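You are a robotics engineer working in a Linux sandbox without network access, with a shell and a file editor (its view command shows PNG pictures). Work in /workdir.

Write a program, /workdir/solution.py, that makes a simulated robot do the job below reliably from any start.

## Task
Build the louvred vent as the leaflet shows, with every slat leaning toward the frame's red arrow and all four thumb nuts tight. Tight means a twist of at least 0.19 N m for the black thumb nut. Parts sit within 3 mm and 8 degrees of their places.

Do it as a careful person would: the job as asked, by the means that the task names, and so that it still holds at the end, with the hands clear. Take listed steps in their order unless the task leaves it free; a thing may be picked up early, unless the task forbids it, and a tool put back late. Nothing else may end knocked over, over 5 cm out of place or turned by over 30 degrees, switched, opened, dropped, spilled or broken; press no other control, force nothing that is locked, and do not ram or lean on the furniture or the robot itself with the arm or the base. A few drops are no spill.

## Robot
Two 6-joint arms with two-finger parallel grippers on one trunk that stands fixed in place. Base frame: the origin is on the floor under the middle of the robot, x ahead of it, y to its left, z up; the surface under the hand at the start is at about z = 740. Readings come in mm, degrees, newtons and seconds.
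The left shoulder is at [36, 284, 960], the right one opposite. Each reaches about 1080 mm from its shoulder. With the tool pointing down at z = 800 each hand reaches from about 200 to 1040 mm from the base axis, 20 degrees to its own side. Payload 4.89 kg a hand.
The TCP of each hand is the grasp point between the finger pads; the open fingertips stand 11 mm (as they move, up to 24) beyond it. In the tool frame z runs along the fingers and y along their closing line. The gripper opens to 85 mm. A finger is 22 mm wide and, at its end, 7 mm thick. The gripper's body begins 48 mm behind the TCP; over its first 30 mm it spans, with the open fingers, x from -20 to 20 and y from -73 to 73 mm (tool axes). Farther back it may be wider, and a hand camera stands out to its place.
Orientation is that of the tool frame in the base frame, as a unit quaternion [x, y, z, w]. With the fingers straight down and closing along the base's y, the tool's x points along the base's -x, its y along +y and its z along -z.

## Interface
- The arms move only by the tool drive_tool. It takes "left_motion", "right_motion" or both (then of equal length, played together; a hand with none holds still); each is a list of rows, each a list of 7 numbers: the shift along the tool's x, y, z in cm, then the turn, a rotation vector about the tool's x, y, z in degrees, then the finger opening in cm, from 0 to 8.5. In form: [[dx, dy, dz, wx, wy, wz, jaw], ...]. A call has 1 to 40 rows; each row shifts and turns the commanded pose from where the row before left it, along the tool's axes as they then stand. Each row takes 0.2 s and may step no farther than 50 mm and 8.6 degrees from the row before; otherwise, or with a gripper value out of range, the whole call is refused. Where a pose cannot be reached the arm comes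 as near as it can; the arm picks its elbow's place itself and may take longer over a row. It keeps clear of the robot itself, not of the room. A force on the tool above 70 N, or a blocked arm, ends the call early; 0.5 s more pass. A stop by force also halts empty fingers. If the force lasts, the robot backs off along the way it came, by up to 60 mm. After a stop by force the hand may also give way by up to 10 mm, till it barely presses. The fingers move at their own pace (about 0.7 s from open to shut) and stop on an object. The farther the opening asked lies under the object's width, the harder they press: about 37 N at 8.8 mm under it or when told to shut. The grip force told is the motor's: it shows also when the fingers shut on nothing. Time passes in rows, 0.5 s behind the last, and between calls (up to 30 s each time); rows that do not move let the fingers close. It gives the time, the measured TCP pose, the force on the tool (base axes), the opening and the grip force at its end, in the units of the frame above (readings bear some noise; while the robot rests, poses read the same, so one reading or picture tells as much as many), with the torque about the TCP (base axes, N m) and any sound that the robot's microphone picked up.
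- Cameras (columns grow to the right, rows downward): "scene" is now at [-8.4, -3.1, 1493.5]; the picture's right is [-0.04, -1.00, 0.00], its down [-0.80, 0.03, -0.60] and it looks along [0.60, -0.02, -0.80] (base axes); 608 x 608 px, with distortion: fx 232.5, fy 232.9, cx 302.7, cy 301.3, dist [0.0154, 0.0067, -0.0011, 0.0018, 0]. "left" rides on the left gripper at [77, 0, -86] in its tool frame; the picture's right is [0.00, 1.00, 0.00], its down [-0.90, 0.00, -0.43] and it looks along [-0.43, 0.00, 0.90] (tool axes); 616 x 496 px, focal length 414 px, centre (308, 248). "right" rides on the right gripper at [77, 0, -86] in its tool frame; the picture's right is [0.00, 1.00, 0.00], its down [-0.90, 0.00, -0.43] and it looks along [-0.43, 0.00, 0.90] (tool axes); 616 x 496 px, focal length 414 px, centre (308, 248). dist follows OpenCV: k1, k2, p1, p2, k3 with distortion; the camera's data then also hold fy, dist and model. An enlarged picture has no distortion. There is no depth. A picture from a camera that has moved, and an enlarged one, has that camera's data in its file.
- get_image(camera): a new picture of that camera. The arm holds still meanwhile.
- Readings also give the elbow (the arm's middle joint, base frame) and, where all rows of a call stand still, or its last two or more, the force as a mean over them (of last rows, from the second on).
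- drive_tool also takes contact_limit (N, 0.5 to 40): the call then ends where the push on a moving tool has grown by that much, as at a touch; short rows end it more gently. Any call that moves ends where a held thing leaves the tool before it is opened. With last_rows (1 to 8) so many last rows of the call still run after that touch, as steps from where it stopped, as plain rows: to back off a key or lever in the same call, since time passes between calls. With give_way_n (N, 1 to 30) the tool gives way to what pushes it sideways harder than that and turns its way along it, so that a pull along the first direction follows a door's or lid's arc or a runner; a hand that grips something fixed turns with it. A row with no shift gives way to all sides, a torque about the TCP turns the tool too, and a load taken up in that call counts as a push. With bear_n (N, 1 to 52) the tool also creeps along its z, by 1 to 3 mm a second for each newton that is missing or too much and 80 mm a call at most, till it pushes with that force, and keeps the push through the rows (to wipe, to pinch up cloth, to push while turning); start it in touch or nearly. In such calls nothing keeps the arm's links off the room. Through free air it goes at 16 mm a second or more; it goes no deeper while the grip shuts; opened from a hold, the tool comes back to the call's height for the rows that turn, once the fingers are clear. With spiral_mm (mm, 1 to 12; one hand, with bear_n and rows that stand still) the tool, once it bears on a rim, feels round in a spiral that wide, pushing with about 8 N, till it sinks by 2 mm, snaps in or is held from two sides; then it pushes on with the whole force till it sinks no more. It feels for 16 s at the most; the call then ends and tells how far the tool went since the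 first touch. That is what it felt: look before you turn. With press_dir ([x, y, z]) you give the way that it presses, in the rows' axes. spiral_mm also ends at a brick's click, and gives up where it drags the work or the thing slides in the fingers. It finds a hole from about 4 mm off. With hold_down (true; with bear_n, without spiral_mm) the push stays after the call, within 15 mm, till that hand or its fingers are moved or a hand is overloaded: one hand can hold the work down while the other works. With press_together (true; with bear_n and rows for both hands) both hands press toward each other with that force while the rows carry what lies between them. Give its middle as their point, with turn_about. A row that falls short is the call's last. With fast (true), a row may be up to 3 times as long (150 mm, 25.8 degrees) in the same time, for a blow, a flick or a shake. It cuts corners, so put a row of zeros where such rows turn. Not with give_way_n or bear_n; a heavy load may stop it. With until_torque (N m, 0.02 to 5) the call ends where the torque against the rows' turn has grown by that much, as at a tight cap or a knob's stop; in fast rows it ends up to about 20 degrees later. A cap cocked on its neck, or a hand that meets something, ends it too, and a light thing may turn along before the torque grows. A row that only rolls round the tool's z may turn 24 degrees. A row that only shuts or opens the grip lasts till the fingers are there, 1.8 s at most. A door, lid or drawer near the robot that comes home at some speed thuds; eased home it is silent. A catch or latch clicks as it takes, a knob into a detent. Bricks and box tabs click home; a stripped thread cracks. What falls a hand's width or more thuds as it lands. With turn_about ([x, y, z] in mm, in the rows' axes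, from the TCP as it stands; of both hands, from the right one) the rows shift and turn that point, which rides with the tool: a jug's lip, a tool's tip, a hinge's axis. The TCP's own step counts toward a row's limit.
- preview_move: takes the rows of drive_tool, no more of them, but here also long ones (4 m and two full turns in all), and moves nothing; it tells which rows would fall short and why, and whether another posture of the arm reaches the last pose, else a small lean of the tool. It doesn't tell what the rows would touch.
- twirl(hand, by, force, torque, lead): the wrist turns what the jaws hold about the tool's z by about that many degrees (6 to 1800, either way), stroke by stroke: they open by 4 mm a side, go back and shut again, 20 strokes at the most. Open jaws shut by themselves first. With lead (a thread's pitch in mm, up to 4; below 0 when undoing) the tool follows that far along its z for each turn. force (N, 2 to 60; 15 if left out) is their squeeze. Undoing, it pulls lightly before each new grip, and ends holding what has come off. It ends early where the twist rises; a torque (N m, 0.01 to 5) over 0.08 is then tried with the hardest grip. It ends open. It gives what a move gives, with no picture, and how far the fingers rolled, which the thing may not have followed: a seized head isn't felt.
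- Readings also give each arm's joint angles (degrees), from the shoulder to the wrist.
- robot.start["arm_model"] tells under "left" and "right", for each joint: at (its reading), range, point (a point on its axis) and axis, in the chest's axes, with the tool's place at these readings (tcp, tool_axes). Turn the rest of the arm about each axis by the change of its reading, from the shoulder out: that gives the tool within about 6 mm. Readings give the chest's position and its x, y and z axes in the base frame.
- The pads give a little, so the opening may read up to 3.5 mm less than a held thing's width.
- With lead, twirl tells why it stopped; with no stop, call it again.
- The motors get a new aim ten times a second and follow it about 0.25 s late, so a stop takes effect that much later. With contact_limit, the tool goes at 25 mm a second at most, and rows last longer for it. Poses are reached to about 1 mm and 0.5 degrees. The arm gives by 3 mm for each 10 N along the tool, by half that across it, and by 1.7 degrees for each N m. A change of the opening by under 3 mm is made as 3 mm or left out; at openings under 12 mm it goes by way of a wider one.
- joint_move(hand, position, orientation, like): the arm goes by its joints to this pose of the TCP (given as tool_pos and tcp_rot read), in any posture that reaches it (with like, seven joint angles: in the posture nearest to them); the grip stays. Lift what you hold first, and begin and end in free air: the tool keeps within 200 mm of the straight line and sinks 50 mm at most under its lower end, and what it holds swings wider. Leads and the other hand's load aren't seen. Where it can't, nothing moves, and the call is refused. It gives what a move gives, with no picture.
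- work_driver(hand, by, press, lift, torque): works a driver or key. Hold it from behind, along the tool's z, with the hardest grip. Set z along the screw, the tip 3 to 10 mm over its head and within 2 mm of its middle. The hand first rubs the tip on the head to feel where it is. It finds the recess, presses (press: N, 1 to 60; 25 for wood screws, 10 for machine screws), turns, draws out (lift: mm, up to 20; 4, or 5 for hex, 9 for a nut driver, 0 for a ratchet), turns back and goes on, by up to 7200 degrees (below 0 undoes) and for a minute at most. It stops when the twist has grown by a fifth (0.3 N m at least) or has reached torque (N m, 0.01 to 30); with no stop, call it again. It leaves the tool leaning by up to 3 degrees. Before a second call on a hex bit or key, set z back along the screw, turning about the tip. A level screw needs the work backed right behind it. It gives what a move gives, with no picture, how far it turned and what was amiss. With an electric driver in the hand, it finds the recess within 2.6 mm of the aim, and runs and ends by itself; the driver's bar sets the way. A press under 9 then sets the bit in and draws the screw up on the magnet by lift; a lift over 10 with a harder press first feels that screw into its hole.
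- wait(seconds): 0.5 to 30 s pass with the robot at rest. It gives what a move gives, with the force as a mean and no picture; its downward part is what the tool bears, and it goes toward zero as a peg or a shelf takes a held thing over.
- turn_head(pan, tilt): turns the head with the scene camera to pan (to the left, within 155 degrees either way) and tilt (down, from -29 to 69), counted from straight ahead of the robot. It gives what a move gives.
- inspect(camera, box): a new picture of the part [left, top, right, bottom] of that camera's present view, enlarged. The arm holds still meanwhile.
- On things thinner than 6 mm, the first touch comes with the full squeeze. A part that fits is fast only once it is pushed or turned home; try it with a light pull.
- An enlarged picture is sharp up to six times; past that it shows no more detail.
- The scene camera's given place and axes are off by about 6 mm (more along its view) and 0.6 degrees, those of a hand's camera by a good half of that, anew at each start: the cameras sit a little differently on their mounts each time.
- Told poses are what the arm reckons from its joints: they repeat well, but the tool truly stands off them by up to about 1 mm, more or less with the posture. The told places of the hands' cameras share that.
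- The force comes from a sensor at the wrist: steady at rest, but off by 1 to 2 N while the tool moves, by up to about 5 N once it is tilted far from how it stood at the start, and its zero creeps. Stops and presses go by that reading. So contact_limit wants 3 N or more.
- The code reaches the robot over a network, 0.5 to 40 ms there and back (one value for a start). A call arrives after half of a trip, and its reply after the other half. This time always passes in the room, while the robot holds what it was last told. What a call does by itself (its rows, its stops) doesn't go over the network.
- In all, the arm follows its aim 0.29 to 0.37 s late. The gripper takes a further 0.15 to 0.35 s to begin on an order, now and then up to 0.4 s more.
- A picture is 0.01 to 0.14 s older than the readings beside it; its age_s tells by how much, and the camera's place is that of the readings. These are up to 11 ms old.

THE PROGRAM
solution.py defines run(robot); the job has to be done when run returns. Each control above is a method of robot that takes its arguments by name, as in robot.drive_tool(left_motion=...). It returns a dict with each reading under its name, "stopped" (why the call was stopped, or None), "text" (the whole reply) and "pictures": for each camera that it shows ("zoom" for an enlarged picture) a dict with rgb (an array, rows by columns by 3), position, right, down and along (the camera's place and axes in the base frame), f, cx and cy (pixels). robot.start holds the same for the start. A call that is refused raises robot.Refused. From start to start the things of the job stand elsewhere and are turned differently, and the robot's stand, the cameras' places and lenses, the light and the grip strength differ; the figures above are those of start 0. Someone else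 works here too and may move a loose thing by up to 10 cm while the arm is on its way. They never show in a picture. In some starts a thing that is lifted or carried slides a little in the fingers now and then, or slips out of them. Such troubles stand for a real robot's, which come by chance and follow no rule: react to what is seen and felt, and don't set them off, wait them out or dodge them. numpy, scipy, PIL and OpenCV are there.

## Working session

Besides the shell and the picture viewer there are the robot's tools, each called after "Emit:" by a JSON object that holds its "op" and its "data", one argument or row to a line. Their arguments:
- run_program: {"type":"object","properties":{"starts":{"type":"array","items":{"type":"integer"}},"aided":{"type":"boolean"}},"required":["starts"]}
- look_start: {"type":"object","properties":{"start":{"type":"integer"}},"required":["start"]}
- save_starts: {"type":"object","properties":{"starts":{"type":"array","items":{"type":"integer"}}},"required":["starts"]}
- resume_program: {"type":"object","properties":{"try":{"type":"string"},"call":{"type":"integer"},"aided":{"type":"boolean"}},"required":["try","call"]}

Start 0 reads:
time_s: 0.0
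left_tool_pos: [607.5, 188.4, 1022.6]
left_tcp_rot: [0.0, 1.0, 0.0, 0.0]
left_force: [0.0, 0.0, 0.0]
left_wrist_torque: [0.0, 0.0, 0.0]
left_grip_width: 85.2
left_grasp_force: 0.1
left_joint angles: [9.9, 13.9, 0.0, 92.0, 106.0, 90.0, 9.9]
left_elbow: [160.0, 395.1, 1372.1]
right_tool_pos: [589.2, -318.0, 1040.2]
right_tcp_rot: [0.0, 1.0, 0.0, 0.001]
right_force: [0.0, 0.0, 0.0]
right_wrist_torque: [0.0, 0.0, 0.0]
right_grip_width: 85.2
right_grasp_force: 0.0
right_joint angles: [-3.5, 5.8, 0.0, 99.1, 105.0, 90.0, -3.5]
right_elbow: [103.2, -415.9, 1382.9]
chest position: [-0.0, 0.1, 960.0]
chest axes: [[1.0, 0.0, 0.0], [0.0, 1.0, 0.0], [0.0, 0.0, 1.0]]
head pan, tilt: [-2.3, 53.0]
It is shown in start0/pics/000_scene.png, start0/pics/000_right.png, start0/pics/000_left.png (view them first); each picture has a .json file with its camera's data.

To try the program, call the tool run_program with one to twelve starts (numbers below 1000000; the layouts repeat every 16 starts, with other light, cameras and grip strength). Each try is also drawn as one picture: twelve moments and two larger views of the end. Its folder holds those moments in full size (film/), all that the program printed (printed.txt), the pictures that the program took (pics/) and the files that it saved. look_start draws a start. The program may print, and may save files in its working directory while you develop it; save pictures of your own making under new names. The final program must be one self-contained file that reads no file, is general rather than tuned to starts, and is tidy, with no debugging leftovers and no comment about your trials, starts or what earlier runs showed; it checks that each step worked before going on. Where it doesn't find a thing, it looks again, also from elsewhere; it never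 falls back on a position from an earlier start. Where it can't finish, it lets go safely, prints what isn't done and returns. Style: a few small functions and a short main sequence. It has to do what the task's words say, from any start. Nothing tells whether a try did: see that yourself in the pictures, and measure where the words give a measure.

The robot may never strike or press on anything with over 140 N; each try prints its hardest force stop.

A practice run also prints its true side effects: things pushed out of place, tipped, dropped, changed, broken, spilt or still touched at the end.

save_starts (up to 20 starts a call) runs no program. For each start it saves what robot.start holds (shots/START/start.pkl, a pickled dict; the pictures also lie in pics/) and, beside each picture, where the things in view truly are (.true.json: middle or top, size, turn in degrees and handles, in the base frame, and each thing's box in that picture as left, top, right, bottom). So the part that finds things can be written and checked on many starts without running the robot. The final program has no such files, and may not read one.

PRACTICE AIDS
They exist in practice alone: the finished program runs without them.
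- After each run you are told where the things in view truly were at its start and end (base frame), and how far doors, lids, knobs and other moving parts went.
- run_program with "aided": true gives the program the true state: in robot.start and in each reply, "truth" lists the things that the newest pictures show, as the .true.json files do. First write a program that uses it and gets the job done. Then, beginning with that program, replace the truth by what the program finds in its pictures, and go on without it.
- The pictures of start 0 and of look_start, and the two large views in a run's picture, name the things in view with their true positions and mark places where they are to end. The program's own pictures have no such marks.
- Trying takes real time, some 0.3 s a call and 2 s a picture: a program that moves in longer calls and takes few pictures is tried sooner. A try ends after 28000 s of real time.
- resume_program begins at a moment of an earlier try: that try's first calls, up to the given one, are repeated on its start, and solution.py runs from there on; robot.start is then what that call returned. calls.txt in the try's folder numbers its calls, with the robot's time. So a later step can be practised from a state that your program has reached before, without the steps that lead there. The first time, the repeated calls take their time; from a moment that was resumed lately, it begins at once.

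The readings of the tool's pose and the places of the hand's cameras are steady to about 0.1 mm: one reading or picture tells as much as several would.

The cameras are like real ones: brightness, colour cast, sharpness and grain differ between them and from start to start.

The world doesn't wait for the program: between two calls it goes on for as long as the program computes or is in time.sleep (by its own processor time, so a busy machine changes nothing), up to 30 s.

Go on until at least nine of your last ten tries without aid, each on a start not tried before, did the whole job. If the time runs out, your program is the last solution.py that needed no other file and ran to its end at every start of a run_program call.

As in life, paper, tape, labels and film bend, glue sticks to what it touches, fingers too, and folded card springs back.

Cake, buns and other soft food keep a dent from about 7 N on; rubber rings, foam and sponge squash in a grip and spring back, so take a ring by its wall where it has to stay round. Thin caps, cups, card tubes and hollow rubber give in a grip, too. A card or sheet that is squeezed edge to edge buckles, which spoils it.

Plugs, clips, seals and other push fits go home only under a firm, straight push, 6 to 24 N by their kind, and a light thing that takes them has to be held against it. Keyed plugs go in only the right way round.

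```bash
cd /workdir; ls -laR . | head -50; cat start0/pics/*.json; nproc; free -g
```

```text
.:
total 16
drwxr-xr-x  4 agent agent 4096 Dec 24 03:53 .
drwxr-xr-x 22 root  root  4096 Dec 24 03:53 ..
drwxr-xr-x  2 agent agent 4096 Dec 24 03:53 pics
drwxr-xr-x  3 agent agent 4096 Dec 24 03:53 start0

./pics:
total 8
drwxr-xr-x 2 agent agent 4096 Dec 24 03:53 .
drwxr-xr-x 4 agent agent 4096 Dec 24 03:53 ..

./start0:
total 12
drwxr-xr-x 3 agent agent 4096 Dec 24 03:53 .
drwxr-xr-x 4 agent agent 4096 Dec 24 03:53 ..
drwxr-xr-x 2 agent agent 4096 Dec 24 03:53 pics

./start0/pics:
total 1360
drwxr-xr-x 2 agent agent   4096 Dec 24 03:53 .
drwxr-xr-x 3 agent agent   4096 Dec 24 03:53 ..
-rw-r--r-- 1 agent agent    191 Jan  1  1970 000_left.json
-rw-r--r-- 1 agent agent 422566 Jan  1  1970 000_left.png
-rw-r--r-- 1 agent agent    195 Jan  1  1970 000_right.json
-rw-r--r-- 1 agent agent 389843 Jan  1  1970 000_right.png
-rw-r--r-- 1 agent agent    273 Jan  1  1970 000_scene.json
-rw-r--r-- 1 agent agent 550215 Jan  1  1970 000_scene.png
{"position": [529.9, 188.2, 1108.9], "right": [0.0005, 1.0, 0.001], "down": [0.9023, -0.001, 0.4311], "along": [0.4311, 0.0008, -0.9023], "f": 413.9, "cx": 308.0, "cy": 248.0, "age_s": 0.035}{"position": [513.1, -317.1, 1126.2], "right": [-0.0006, 1.0, 0.0014], "down": [0.9017, -0.0001, 0.4324], "along": [0.4324, 0.0016, -0.9017], "f": 413.9, "cx": 308.0, "cy": 248.0, "age_s": 0.019}{"position": [-8.4, -3.1, 1493.5], "right": [-0.0403, -0.9992, 0.0], "down": [-0.7978, 0.0322, -0.6021], "along": [0.6016, -0.0243, -0.7984], "f": 232.5, "cx": 302.7, "cy": 301.3, "fy": 232.9, "dist": [0.0154, 0.0067, -0.0011, 0.0018, 0], "model": "radial", "age_s": 0.025}2
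               total        used        free      shared  buff/cache   available
Mem:               3           0           3           0           0           3
Swap:              0           0           0
```

View /workdir/start0/pics/000_scene.png

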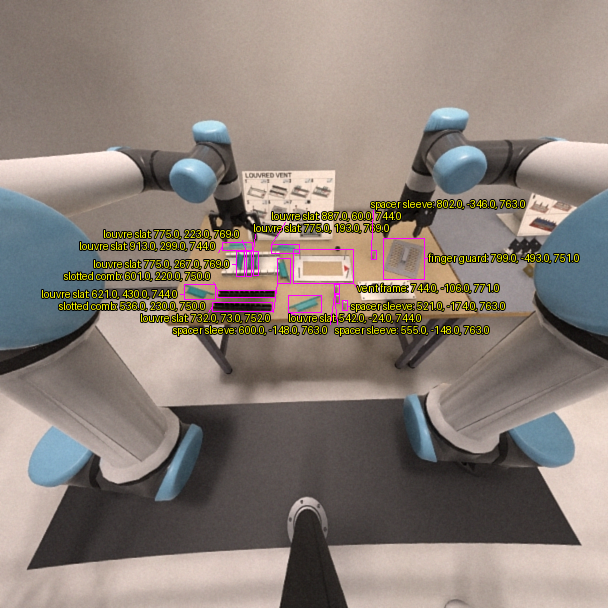

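View /workdir/start0/pics/000_right.png

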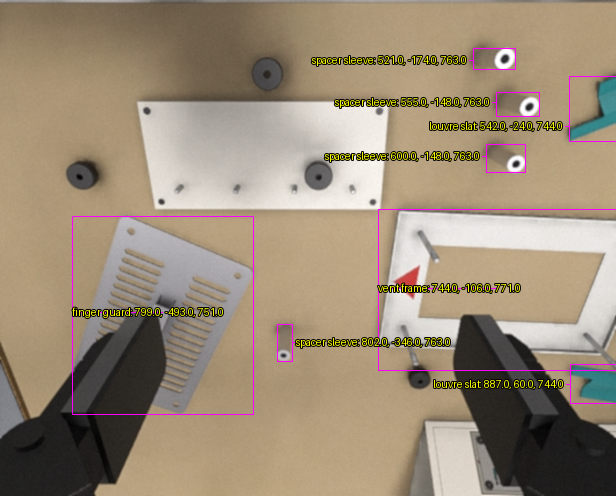

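View /workdir/start0/pics/000_left.png

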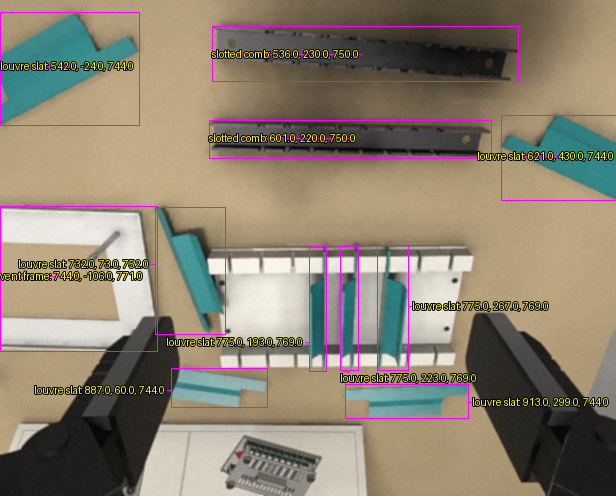

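Emit:
{"op": "save_starts", "data": {
  "starts": [0,1,2,3,4,5,6,7,8,9,10,11,12,13,14,15]
}}

```text
shots/0: start.pkl, pics/000_scene.true.json, pics/000_right.true.json, pics/000_left.true.json
shots/1: start.pkl, pics/000_scene.true.json, pics/000_right.true.json, pics/000_left.true.json
shots/2: start.pkl, pics/000_scene.true.json, pics/000_right.true.json, pics/000_left.true.json
shots/3: start.pkl, pics/000_scene.true.json, pics/000_right.true.json, pics/000_left.true.json
shots/4: start.pkl, pics/000_scene.true.json, pics/000_right.true.json, pics/000_left.true.json
shots/5: start.pkl, pics/000_scene.true.json, pics/000_right.true.json, pics/000_left.true.json
shots/6: start.pkl, pics/000_scene.true.json, pics/000_right.true.json, pics/000_left.true.json
shots/7: start.pkl, pics/000_scene.true.json, pics/000_right.true.json, pics/000_left.true.json
shots/8: start.pkl, pics/000_scene.true.json, pics/000_right.true.json, pics/000_left.true.json
shots/9: start.pkl, pics/000_scene.true.json, pics/000_right.true.json, pics/000_left.true.json
shots/10: start.pkl, pics/000_scene.true.json, pics/000_right.true.json, pics/000_left.true.json
shots/11: start.pkl, pics/000_scene.true.json, pics/000_right.true.json, pics/000_left.true.json
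shots/12: start.pkl, pics/000_scene.true.json, pics/000_right.true.json, pics/000_left.true.json
shots/13: start.pkl, pics/000_scene.true.json, pics/000_right.true.json, pics/000_left.true.json
shots/14: start.pkl, pics/000_scene.true.json, pics/000_right.true.json, pics/000_left.true.json
shots/15: start.pkl, pics/000_scene.true.json, pics/000_right.true.json, pics/000_left.true.json
```

```bash
cd /workdir; cat > solution.py <<'EOF'
import numpy as np
from PIL import Image
def run(robot):
    print({k:v for k,v in robot.start.items() if k!='pictures'})
    r=robot.inspect(camera="scene", box=[238,155,340,257])
    print(r['text'])
    print({k:(v if k!='rgb' else v.shape) for k,v in r['pictures']['zoom'].items()})
    r=robot.inspect(camera="scene", box=[280,225,380,325])
    r=robot.inspect(camera="scene", box=[180,225,300,325])
    r=robot.inspect(camera="scene", box=[340,225,440,325])
    r=robot.inspect(camera="right", box=[370,190,616,390])
    r=robot.inspect(camera="left", box=[200,0,530,180])
    r=robot.inspect(camera="left", box=[200,230,480,380])
EOF
```

```text
(no output)
```

Emit:
{"op": "run_program", "data": {
  "starts": [0],
  "aided": true
}}

```text
start 0: the program ran to its end; ended at 0 s after 7 calls; force stops 0; side effects: none; picture: runs/002_start0/film.png
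truly, at the start (base frame, mm): vent frame middle [744.0, -106.0, 771.0], turned -93.0 degrees; slotted comb middle [536.0, 230.0, 750.0], turned -95.0 degrees; slotted comb middle [601.0, 220.0, 750.0], turned -92.0 degrees; louvre slat middle [621.0, 430.0, 744.0], turned 157.0 degrees; louvre slat middle [913.0, 299.0, 744.0], turned 3.0 degrees; louvre slat middle [775.0, 267.0, 769.0], turned 90.0 degrees; louvre slat middle [775.0, 223.0, 769.0], turned -90.0 degrees; louvre slat middle [775.0, 193.0, 769.0], turned -90.0 degrees; louvre slat middle [887.0, 60.0, 744.0], turned -12.0 degrees; louvre slat middle [542.0, -24.0, 744.0], turned -157.0 degrees; louvre slat middle [732.0, 73.0, 752.0], turned 102.0 degrees; spacer sleeve middle [555.0, -148.0, 763.0], turned -162.0 degrees; spacer sleeve middle [600.0, -148.0, 763.0], turned 129.0 degrees; spacer sleeve middle [521.0, -174.0, 763.0], turned 72.0 degrees; spacer sleeve middle [802.0, -346.0, 763.0], turned 9.0 degrees; finger guard middle [799.0, -493.0, 751.0], turned -26.0 degrees
truly, at the end (base frame, mm): vent frame middle [744.0, -106.0, 771.0], turned -93.0 degrees; slotted comb middle [536.0, 230.0, 750.0], turned -95.0 degrees; slotted comb middle [601.0, 220.0, 750.0], turned -92.0 degrees; louvre slat middle [621.0, 430.0, 744.0], turned 157.0 degrees; louvre slat middle [913.0, 299.0, 744.0], turned 3.0 degrees; louvre slat middle [775.0, 267.0, 769.0], turned 90.0 degrees; louvre slat middle [775.0, 223.0, 769.0], turned -90.0 degrees; louvre slat middle [775.0, 193.0, 769.0], turned -90.0 degrees; louvre slat middle [887.0, 60.0, 744.0], turned -12.0 degrees; louvre slat middle [542.0, -24.0, 744.0], turned -157.0 degrees; louvre slat middle [732.0, 73.0, 752.0], turned 102.0 degrees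; spacer sleeve middle [555.0, -148.0, 763.0], turned -162.0 degrees; spacer sleeve middle [600.0, -148.0, 763.0], turned 129.0 degrees; spacer sleeve middle [521.0, -174.0, 763.0], turned 72.0 degrees; spacer sleeve middle [802.0, -346.0, 763.0], turned 9.0 degrees; finger guard middle [799.0, -493.0, 751.0], turned -26.0 degrees
0, 144.0, 40.0], 'yaw': 102.0, 'tilt': 41, 'foot_top_z': [732.0, 772.0]}, {'name': 'spacer sleeve', 'centre': [555.0, -148.0, 763.0], 'size': [14.0, 14.0, 46.0], 'yaw': -162.0, 'tilt': 0, 'foot_top_z': [740.0, 786.0]}, {'name': 'spacer sleeve', 'centre': [600.0, -148.0, 763.0], 'size': [14.0, 14.0, 46.0], 'yaw': 129.0, 'tilt': 0, 'foot_top_z': [740.0, 786.0]}, {'name': 'spacer sleeve', 'centre': [521.0, -174.0, 763.0], 'size': [14.0, 14.0, 46.0], 'yaw': 72.0, 'tilt': 0, 'foot_top_z': [740.0, 786.0]}, {'name': 'spacer sleeve', 'centre': [802.0, -346.0, 763.0], 'size': [14.0, 14.0, 46.0], 'yaw': 9.0, 'tilt': 0, 'foot_top_z': [740.0, 786.0]}, {'name': 'finger guard', 'centre': [799.0, -493.0, 751.0], 'size': [236.0, 144.0, 22.0], 'yaw': -26.0, 'tilt': 0, 'foot_top_z': [740.0, 762.0]}], 'arm_model': {'left': {'at': [9.92, 13.93, 0.0, 92.05, 105.96, 90.0, 9.91], 'range': [[-170.0, 170.0], [-95.0, 112.0], [0.0, 0.0], [2.0, 164.0], [-66.0, 273.0], [-170.0, 170.0], [-175.0, 175.0]], 'point': [[60.0, 420.0, 0.0], [36.2, 284.1, 0.0], [36.2, 284.1, 0.0], [159.6, 395.5, 412.5], [530.8, 330.6, 304.6], [508.9, 205.5, 304.6], [607.4, 188.3, 204.5]], 'axis': [[0.0, 0.0, -1.0], [0.1722, 0.9851, 0.0], [0.0, 0.0, 0.0], [0.1722, 0.9851, 0.0], [-0.1722, -0.9851, 0.0], [0.9851, -0.1722, -0.0004], [0.0003, -0.0001, 1.0]], 'slides': [False, False, False, False, False, False, False], 'tcp': [607.4, 188.3, 62.5], 'tool_axes': [[-1.0, 0.0001, 0.0003], [0.0001, 1.0, 0.0001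], [-0.0003, 0.0001, -1.0]]}, 'right': {'at': [-3.5, 5.8, 0.0, 99.09, 104.95, 89.96, -3.53], 'range': [[-170.0, 170.0], [-95.0, 112.0], [0.0, 0.0], [2.0, 164.0], [-66.0, 273.0], [-170.0, 170.0], [-175.0, 175.0]], 'point': [[60.0, -420.0, 0.0], [68.4, -282.3, 0.0], [68.4, -282.3, 0.0], [103.3, -415.6, 422.8], [481.5, -438.7, 322.1], [489.2, -312.0, 322.1], [589.1, -318.0, 222.2]], 'axis': [[0.0, 0.0, 1.0], [0.061, 0.9981, 0.0], [0.0, 0.0, 0.0], [0.061, 0.9981, 0.0], [-0.061, -0.9981, 0.0], [-0.9981, 0.061, -0.0011], [0.0011, 0.0006, -1.0]], 'slides': [False, False, False, False, False, False, False], 'tcp': [589.3, -317.9, 80.2], 'tool_axes': [[-1.0, -0.0006, -0.0011], [-0.0006, 1.0, 0.0006], [0.0011, 0.0006, -1.0]]}}}
5.97 times; it has an f, cx and cy of its own
{'position': array([  -8.4,   -3.1, 1493.5]), 'right': array([-0.0403, -0.9992,  0.    ]), 'down': array([-0.7978,  0.0322, -0.6021]), 'along': array([ 0.6016, -0.0243, -0.7984]), 'f': 1387.7, 'cx': 386.1, 'cy': 867.6, 'age_s': 0.015, 'rgb': (608, 608, 3)}
```

```bash
cd /workdir; ls -R runs/002_start0; cat runs/002_start0/printed.txt | head -c 6000; echo; cat runs/002_start0/calls.txt; cat shots/0/pics/000_scene.true.json
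```

```text
runs/002_start0:
calls.txt
film
film.png
pics
printed.txt
solution.py

runs/002_start0/film:
00_0s.png
01_0s.png
02_0s.png
03_0s.png
04_0s.png
05_0s.png
06_0s.png
07_0s.png
08_0s.png
09_0s.png
10_0s.png
11_0s.png

runs/002_start0/pics:
000_left.json
000_left.png
000_right.json
000_right.png
000_scene.json
000_scene.png
001_zoom.json
001_zoom.png
002_zoom.json
002_zoom.png
003_zoom.json
003_zoom.png
004_zoom.json
004_zoom.png
005_zoom.json
005_zoom.png
006_zoom.json
006_zoom.png
007_zoom.json
007_zoom.png
{'stopped': None, 'text': 'time_s: 0.0\nleft_tool_pos: [607.5, 188.4, 1022.6]\nleft_tcp_rot: [0.0, 1.0, 0.0, 0.0]\nleft_force: [0.0, 0.0, 0.0]\nleft_wrist_torque: [0.0, 0.0, 0.0]\nleft_grip_width: 85.2\nleft_grasp_force: 0.1\nleft_joint angles: [9.9, 13.9, 0.0, 92.0, 106.0, 90.0, 9.9]\nleft_elbow: [160.0, 395.1, 1372.1]\nright_tool_pos: [589.2, -318.0, 1040.2]\nright_tcp_rot: [0.0, 1.0, 0.0, 0.001]\nright_force: [0.0, 0.0, 0.0]\nright_wrist_torque: [0.0, 0.0, 0.0]\nright_grip_width: 85.2\nright_grasp_force: 0.0\nright_joint angles: [-3.5, 5.8, 0.0, 99.1, 105.0, 90.0, -3.5]\nright_elbow: [103.2, -415.9, 1382.9]\nchest position: [-0.0, 0.1, 960.0]\nchest axes: [[1.0, 0.0, 0.0], [0.0, 1.0, 0.0], [0.0, 0.0, 1.0]]\nhead pan, tilt: [-2.3, 53.0]', 'time_s': 0.0, 'left_tool_pos': [607.5, 188.4, 1022.6], 'left_tcp_rot': [0.0, 1.0, 0.0, 0.0], 'left_force': [0.0, 0.0, 0.0], 'left_wrist_torque': [0.0, 0.0, 0.0], 'left_grip_width': 85.2, 'left_grasp_force': 0.1, 'left_joint angles': [9.9, 13.9, 0.0, 92.0, 106.0, 90.0, 9.9], 'left_elbow': [160.0, 395.1, 1372.1], 'right_tool_pos': [589.2, -318.0, 1040.2], 'right_tcp_rot': [0.0, 1.0, 0.0, 0.001], 'right_force': [0.0, 0.0, 0.0], 'right_wrist_torque': [0.0, 0.0, 0.0], 'right_grip_width': 85.2, 'right_grasp_force': 0.0, 'right_joint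 angles': [-3.5, 5.8, 0.0, 99.1, 105.0, 90.0, -3.5], 'right_elbow': [103.2, -415.9, 1382.9], 'chest position': [-0.0, 0.1, 960.0], 'chest axes': [[1.0, 0.0, 0.0], [0.0, 1.0, 0.0], [0.0, 0.0, 1.0]], 'head pan, tilt': [-2.3, 53.0], 'truth': [{'name': 'vent frame', 'centre': [744.0, -106.0, 771.0], 'size': [260.0, 164.0, 63.0], 'yaw': -93.0, 'tilt': 0, 'foot_top_z': [740.0, 803.0]}, {'name': 'slotted comb', 'centre': [536.0, 230.0, 750.0], 'size': [232.0, 22.0, 20.0], 'yaw': -95.0, 'tilt': 0, 'foot_top_z': [740.0, 760.0]}, {'name': 'slotted comb', 'centre': [601.0, 220.0, 750.0], 'size': [232.0, 22.0, 20.0], 'yaw': -92.0, 'tilt': 0, 'foot_top_z': [740.0, 760.0]}, {'name': 'louvre slat', 'centre': [621.0, 430.0, 744.0], 'size': [14.0, 144.0, 40.0], 'yaw': 157.0, 'tilt': 66, 'foot_top_z': [729.0, 758.0]}, {'name': 'louvre slat', 'centre': [913.0, 299.0, 744.0], 'size': [14.0, 144.0, 40.0], 'yaw': 3.0, 'tilt': 66, 'foot_top_z': [729.0, 758.0]}, {'name': 'louvre slat', 'centre': [775.0, 267.0, 769.0], 'size': [14.0, 144.0, 40.0], 'yaw': 90.0, 'tilt': 3, 'foot_top_z': [748.0, 789.0]}, {'name': 'louvre slat', 'centre': [775.0, 223.0, 769.0], 'size': [14.0, 144.0, 40.0], 'yaw': -90.0, 'tilt': 3, 'foot_top_z': [748.0, 789.0]}, {'name': 'louvre slat', 'centre': [775.0, 193.0, 769.0], 'size': [14.0, 144.0, 40.0], 'yaw': -90.0, 'tilt': 3, 'foot_top_z': [748.0, 789.0]}, {'name': 'louvre slat', 'centre': [887.0, 60.0, 744.0], 'size': [14.0, 144.0, 40.0], 'yaw': -12.0, 'tilt': 66, 'foot_top_z': [729.0, 758.0]}, {'name': 'louvre slat', 'centre': [542.0, -24.0, 744.0], 'size': [14.0, 144.0, 40.0], 'yaw': -157.0, 'tilt': 66, 'foot_top_z': [729.0, 758.0]}, {'name': 'louvre slat', 'centre': [732.0, 73.0, 752.0], 'size': [14.0, 144.0, 40.0], 'yaw': 102.0, 'tilt': 41, 'foot_top_z': [732.0, 772.0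]}, {'name': 'spacer sleeve', 'centre': [555.0, -148.0, 763.0], 'size': [14.0, 14.0, 46.0], 'yaw': -162.0, 'tilt': 0, 'foot_top_z': [740.0, 786.0]}, {'name': 'spacer sleeve', 'centre': [600.0, -148.0, 763.0], 'size': [14.0, 14.0, 46.0], 'yaw': 129.0, 'tilt': 0, 'foot_top_z': [740.0, 786.0]}, {'name': 'spacer sleeve', 'centre': [521.0, -174.0, 763.0], 'size': [14.0, 14.0, 46.0], 'yaw': 72.0, 'tilt': 0, 'foot_top_z': [740.0, 786.0]}, {'name': 'spacer sleeve', 'centre': [802.0, -346.0, 763.0], 'size': [14.0, 14.0, 46.0], 'yaw': 9.0, 'tilt': 0, 'foot_top_z': [740.0, 786.0]}, {'name': 'finger guard', 'centre': [799.0, -493.0, 751.0], 'size': [236.0, 144.0, 22.0], 'yaw': -26.0, 'tilt': 0, 'foot_top_z': [740.0, 762.0]}], 'arm_model': {'left': {'at': [9.92, 13.93, 0.0, 92.05, 105.96, 90.0, 9.91], 'range': [[-170.0, 170.0], [-95.0, 112.0], [0.0, 0.0], [2.0, 164.0], [-66.0, 273.0], [-170.0, 170.0], [-175.0, 175.0]], 'point': [[60.0, 420.0, 0.0], [36.2, 284.1, 0.0], [36.2, 284.1, 0.0], [159.6, 395.5, 412.5], [530.8, 330.6, 304.6], [508.9, 205.5, 304.6], [607.4, 188.3, 204.5]], 'axis': [[0.0, 0.0, -1.0], [0.1722, 0.9851, 0.0], [0.0, 0.0, 0.0], [0.1722, 0.9851, 0.0], [-0.1722, -0.9851, 0.0], [0.9851, -0.1722, -0.0004], [0.0003, -0.0001, 1.0]], 'slides': [False, False, False, False, False, False, False], 'tcp': [607.4, 188.3, 62.5], 'tool_axes': [[-1.0, 0.0001, 0.0003], [0.0001, 1.0, 0.0001], [-0.0003, 0.0001, -1.0]]}, 'right': {'at': [-3.5, 5.8, 0.0, 99.09, 104.95, 89.96, -3.53], 'range': [[-170.0, 170.0], [-95.0, 112.0], [0.0, 0.0], [2.0, 164.0], [-66.0, 273.0], [-170.0, 170.0], [-175.0, 175.0]], 'point': [[60.0, -420.0, 0.0], [68.4, -282.3, 0.0], [68.4, -282.3, 0.0], [103.3, -415.6, 422.8], [481.5, -438.7, 322.1], [489.2, -312.0, 322.1], [589.1, -318.0, 222.2]], 'axis': [[0.0, 0.0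, 1.0], [0.061, 0.9981, 0.0], [0.0, 0.0, 0.0], [0.061, 0.9981, 0.0], [-0.061, -0.9981, 0.0], [-0.9981, 0.061, -0.0011], [0.0011, 0.0006, -1.0]], 'slides': [False, False, False, False, False, False, False], 'tcp': [589.3, -317.9, 80.2], 'tool_axes': [[-1.0, -0.0006, -0.0011], [-0.0006, 1.0, 0.0006], [0.0011, 0.0006, -1.0]]}}}
5.97 times; it has an f, cx and cy of its own
{'position': array([  -8.4,   -3.1, 1493.5]), 'right': array([-0.0403, -0.9992,  0.    ]), 'down': array([-0.7978,  0.0322, -0.6021]), 'along': array([ 0.6016, -0.0243, -0.7984]), 'f': 1387.7, 'cx': 386.1, 'cy': 867.6, 'age_s': 0.015, 'rgb': (608, 608, 3)}

1 0.1 s inspect
2 0.1 s inspect
3 0.1 s inspect
4 0.2 s inspect
5 0.2 s inspect
6 0.2 s inspect
7 0.3 s inspect
{"time_s": 0.0, "things": [{"name": "vent frame", "centre": [744.0, -106.0, 771.0], "size": [260.0, 164.0, 63.0], "yaw": -93.0, "tilt": 0, "foot_top_z": [740.0, 803.0], "box": [293, 249, 353, 283]}, {"name": "slotted comb", "centre": [536.0, 230.0, 750.0], "size": [232.0, 22.0, 20.0], "yaw": -95.0, "tilt": 0, "foot_top_z": [740.0, 760.0], "box": [212, 302, 272, 311]}, {"name": "slotted comb", "centre": [601.0, 220.0, 750.0], "size": [232.0, 22.0, 20.0], "yaw": -92.0, "tilt": 0, "foot_top_z": [740.0, 760.0], "box": [217, 290, 275, 297]}, {"name": "louvre slat", "centre": [621.0, 430.0, 744.0], "size": [14.0, 144.0, 40.0], "yaw": 157.0, "tilt": 66, "foot_top_z": [729.0, 758.0], "box": [184, 284, 215, 299]}, {"name": "louvre slat", "centre": [913.0, 299.0, 744.0], "size": [14.0, 144.0, 40.0], "yaw": 3.0, "tilt": 66, "foot_top_z": [729.0, 758.0], "box": [222, 242, 252, 250]}, {"name": "louvre slat", "centre": [775.0, 267.0, 769.0], "size": [14.0, 144.0, 40.0], "yaw": 90.0, "tilt": 3, "foot_top_z": [748.0, 789.0], "box": [236, 251, 244, 276]}, {"name":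 "louvre slat", "centre": [775.0, 223.0, 769.0], "size": [14.0, 144.0, 40.0], "yaw": -90.0, "tilt": 3, "foot_top_z": [748.0, 789.0], "box": [246, 251, 251, 276]}, {"name": "louvre slat", "centre": [775.0, 193.0, 769.0], "size": [14.0, 144.0, 40.0], "yaw": -90.0, "tilt": 3, "foot_top_z": [748.0, 789.0], "box": [253, 251, 258, 275]}, {"name": "louvre slat", "centre": [887.0, 60.0, 744.0], "size": [14.0, 144.0, 40.0], "yaw": -12.0, "tilt": 66, "foot_top_z": [729.0, 758.0], "box": [271, 244, 299, 253]}, {"name": "louvre slat", "centre": [542.0, -24.0, 744.0], "size": [14.0, 144.0, 40.0], "yaw": -157.0, "tilt": 66, "foot_top_z": [729.0, 758.0], "box": [288, 295, 321, 312]}, {"name": "louvre slat", "centre": [732.0, 73.0, 752.0], "size": [14.0, 144.0, 40.0], "yaw": 102.0, "tilt": 41, "foot_top_z": [732.0, 772.0], "box": [277, 258, 290, 283]}, {"name": "spacer sleeve", "centre": [555.0, -148.0, 763.0], "size": [14.0, 14.0, 46.0], "yaw": -162.0, "tilt": 0, "foot_top_z": [740.0, 786.0], "box": [335, 293, 339, 303]}, {"name": "spacer sleeve", "centre": [600.0, -148.0, 763.0], "size": [14.0, 14.0, 46.0], "yaw": 129.0, "tilt": 0, "foot_top_z": [740.0, 786.0], "box": [334, 284, 339, 294]}, {"name": "spacer sleeve", "centre": [521.0, -174.0, 763.0], "size": [14.0, 14.0, 46.0], "yaw": 72.0, "tilt": 0, "foot_top_z": [740.0, 786.0], "box": [342, 300, 347, 310]}, {"name": "spacer sleeve", "centre": [802.0, -346.0, 763.0], "size": [14.0, 14.0, 46.0], "yaw": 9.0, "tilt": 0, "foot_top_z": [740.0, 786.0], "box": [371, 250, 376, 259]}, {"name": "finger guard", "centre": [799.0, -493.0, 751.0], "size": [236.0, 144.0, 22.0], "yaw": -26.0, "tilt": 0, "foot_top_z": [740.0, 762.0], "box": [383, 238, 424, 279]}]}
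```

View /workdir/runs/002_start0/pics/001_zoom.png

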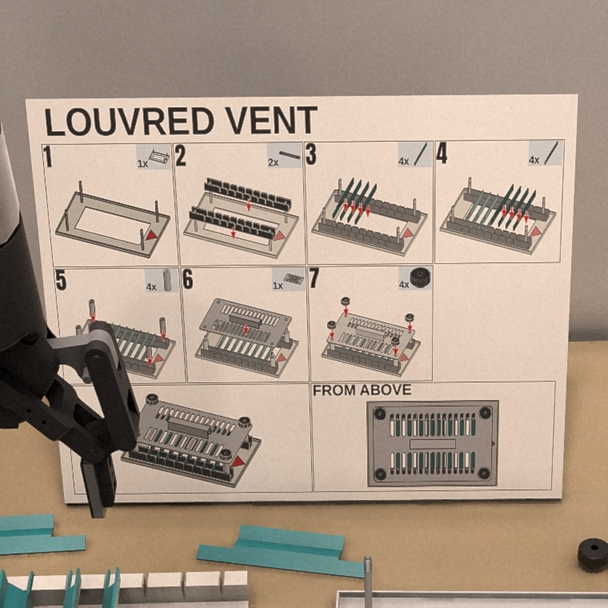

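View /workdir/runs/002_start0/film.png

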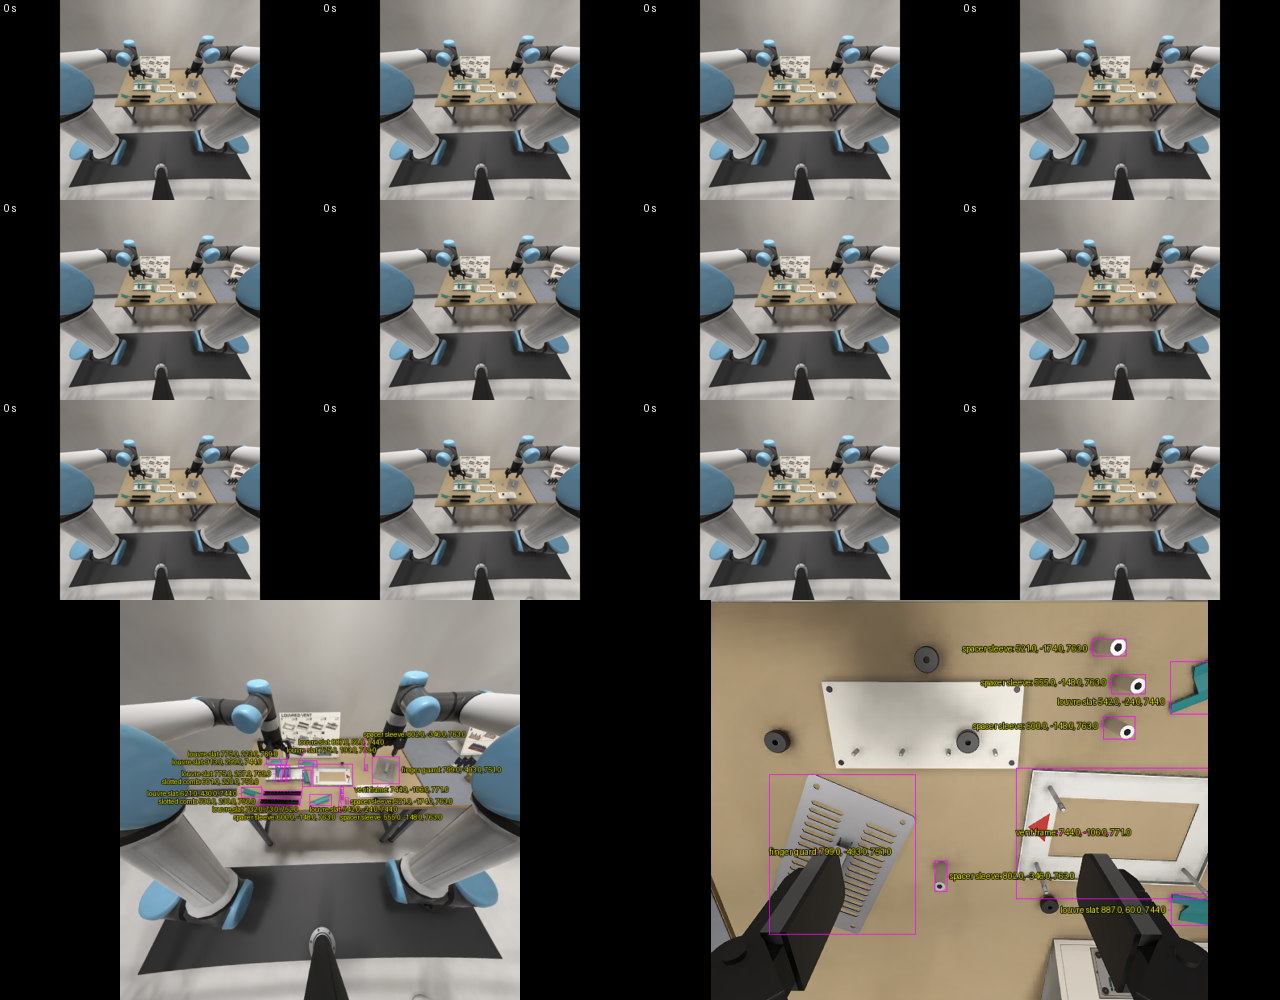

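View /workdir/runs/002_start0/pics/003_zoom.png

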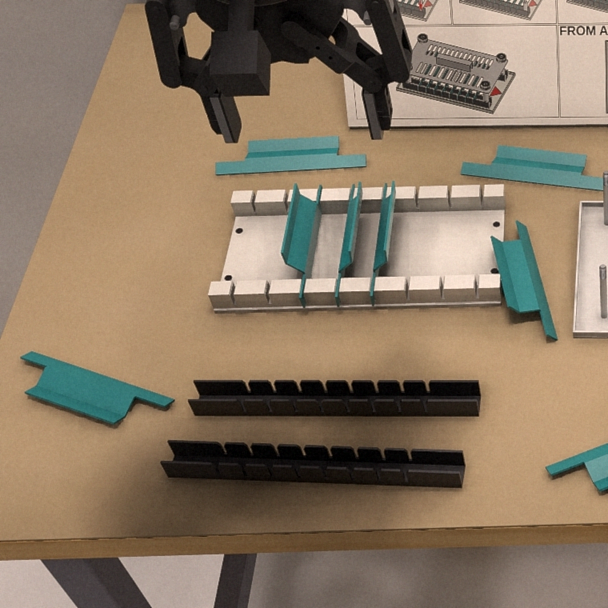

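```bash
cd /workdir; mkdir -p tmp; cat > mont.py <<'EOF'
import sys
from PIL import Image
def mont(files, out, cols=2, size=None):
    ims=[Image.open(f).convert('RGB') if isinstance(f,str) else f for f in files]
    if size: ims=[i.resize((int(i.width*size),int(i.height*size)),Image.LANCZOS) for i in ims]
    w=max(i.width for i in ims); h=max(i.height for i in ims)
    rows=(len(ims)+cols-1)//cols
    M=Image.new('RGB',(w*cols,h*rows))
    for k,i in enumerate(ims): M.paste(i,((k%cols)*w,(k//cols)*h))
    M.save(out)
if __name__=='__main__':
    mont(sys.argv[4:],sys.argv[1],int(sys.argv[2]),float(sys.argv[3]))
EOF
python mont.py tmp/a.png 2 1 runs/002_start0/pics/00{2,4,5,6}_zoom.png
python - <<'EOF'
from mont import *
ims=[Image.open(f'shots/{s}/pics/000_scene.png').crop((150,150,460,350)) for s in range(16)]
mont(ims[:8],'tmp/b.png',2,2.4)
mont(ims[8:],'tmp/c.png',2,2.4)
EOF
ls shots/0/pics; python -c "import cv2,scipy,numpy,sys;print(cv2.__version__,scipy.__version__,numpy.__version__,sys.version)"; pip list 2>/dev/null
```

```text
000_left.json
000_left.png
000_left.true.json
000_right.json
000_right.png
000_right.true.json
000_scene.json
000_scene.png
000_scene.true.json
4.12.0 1.16.1 2.3.5 3.13.15 (main, Aug  5 2026, 12:25:43) [GCC 15.3.0]
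```

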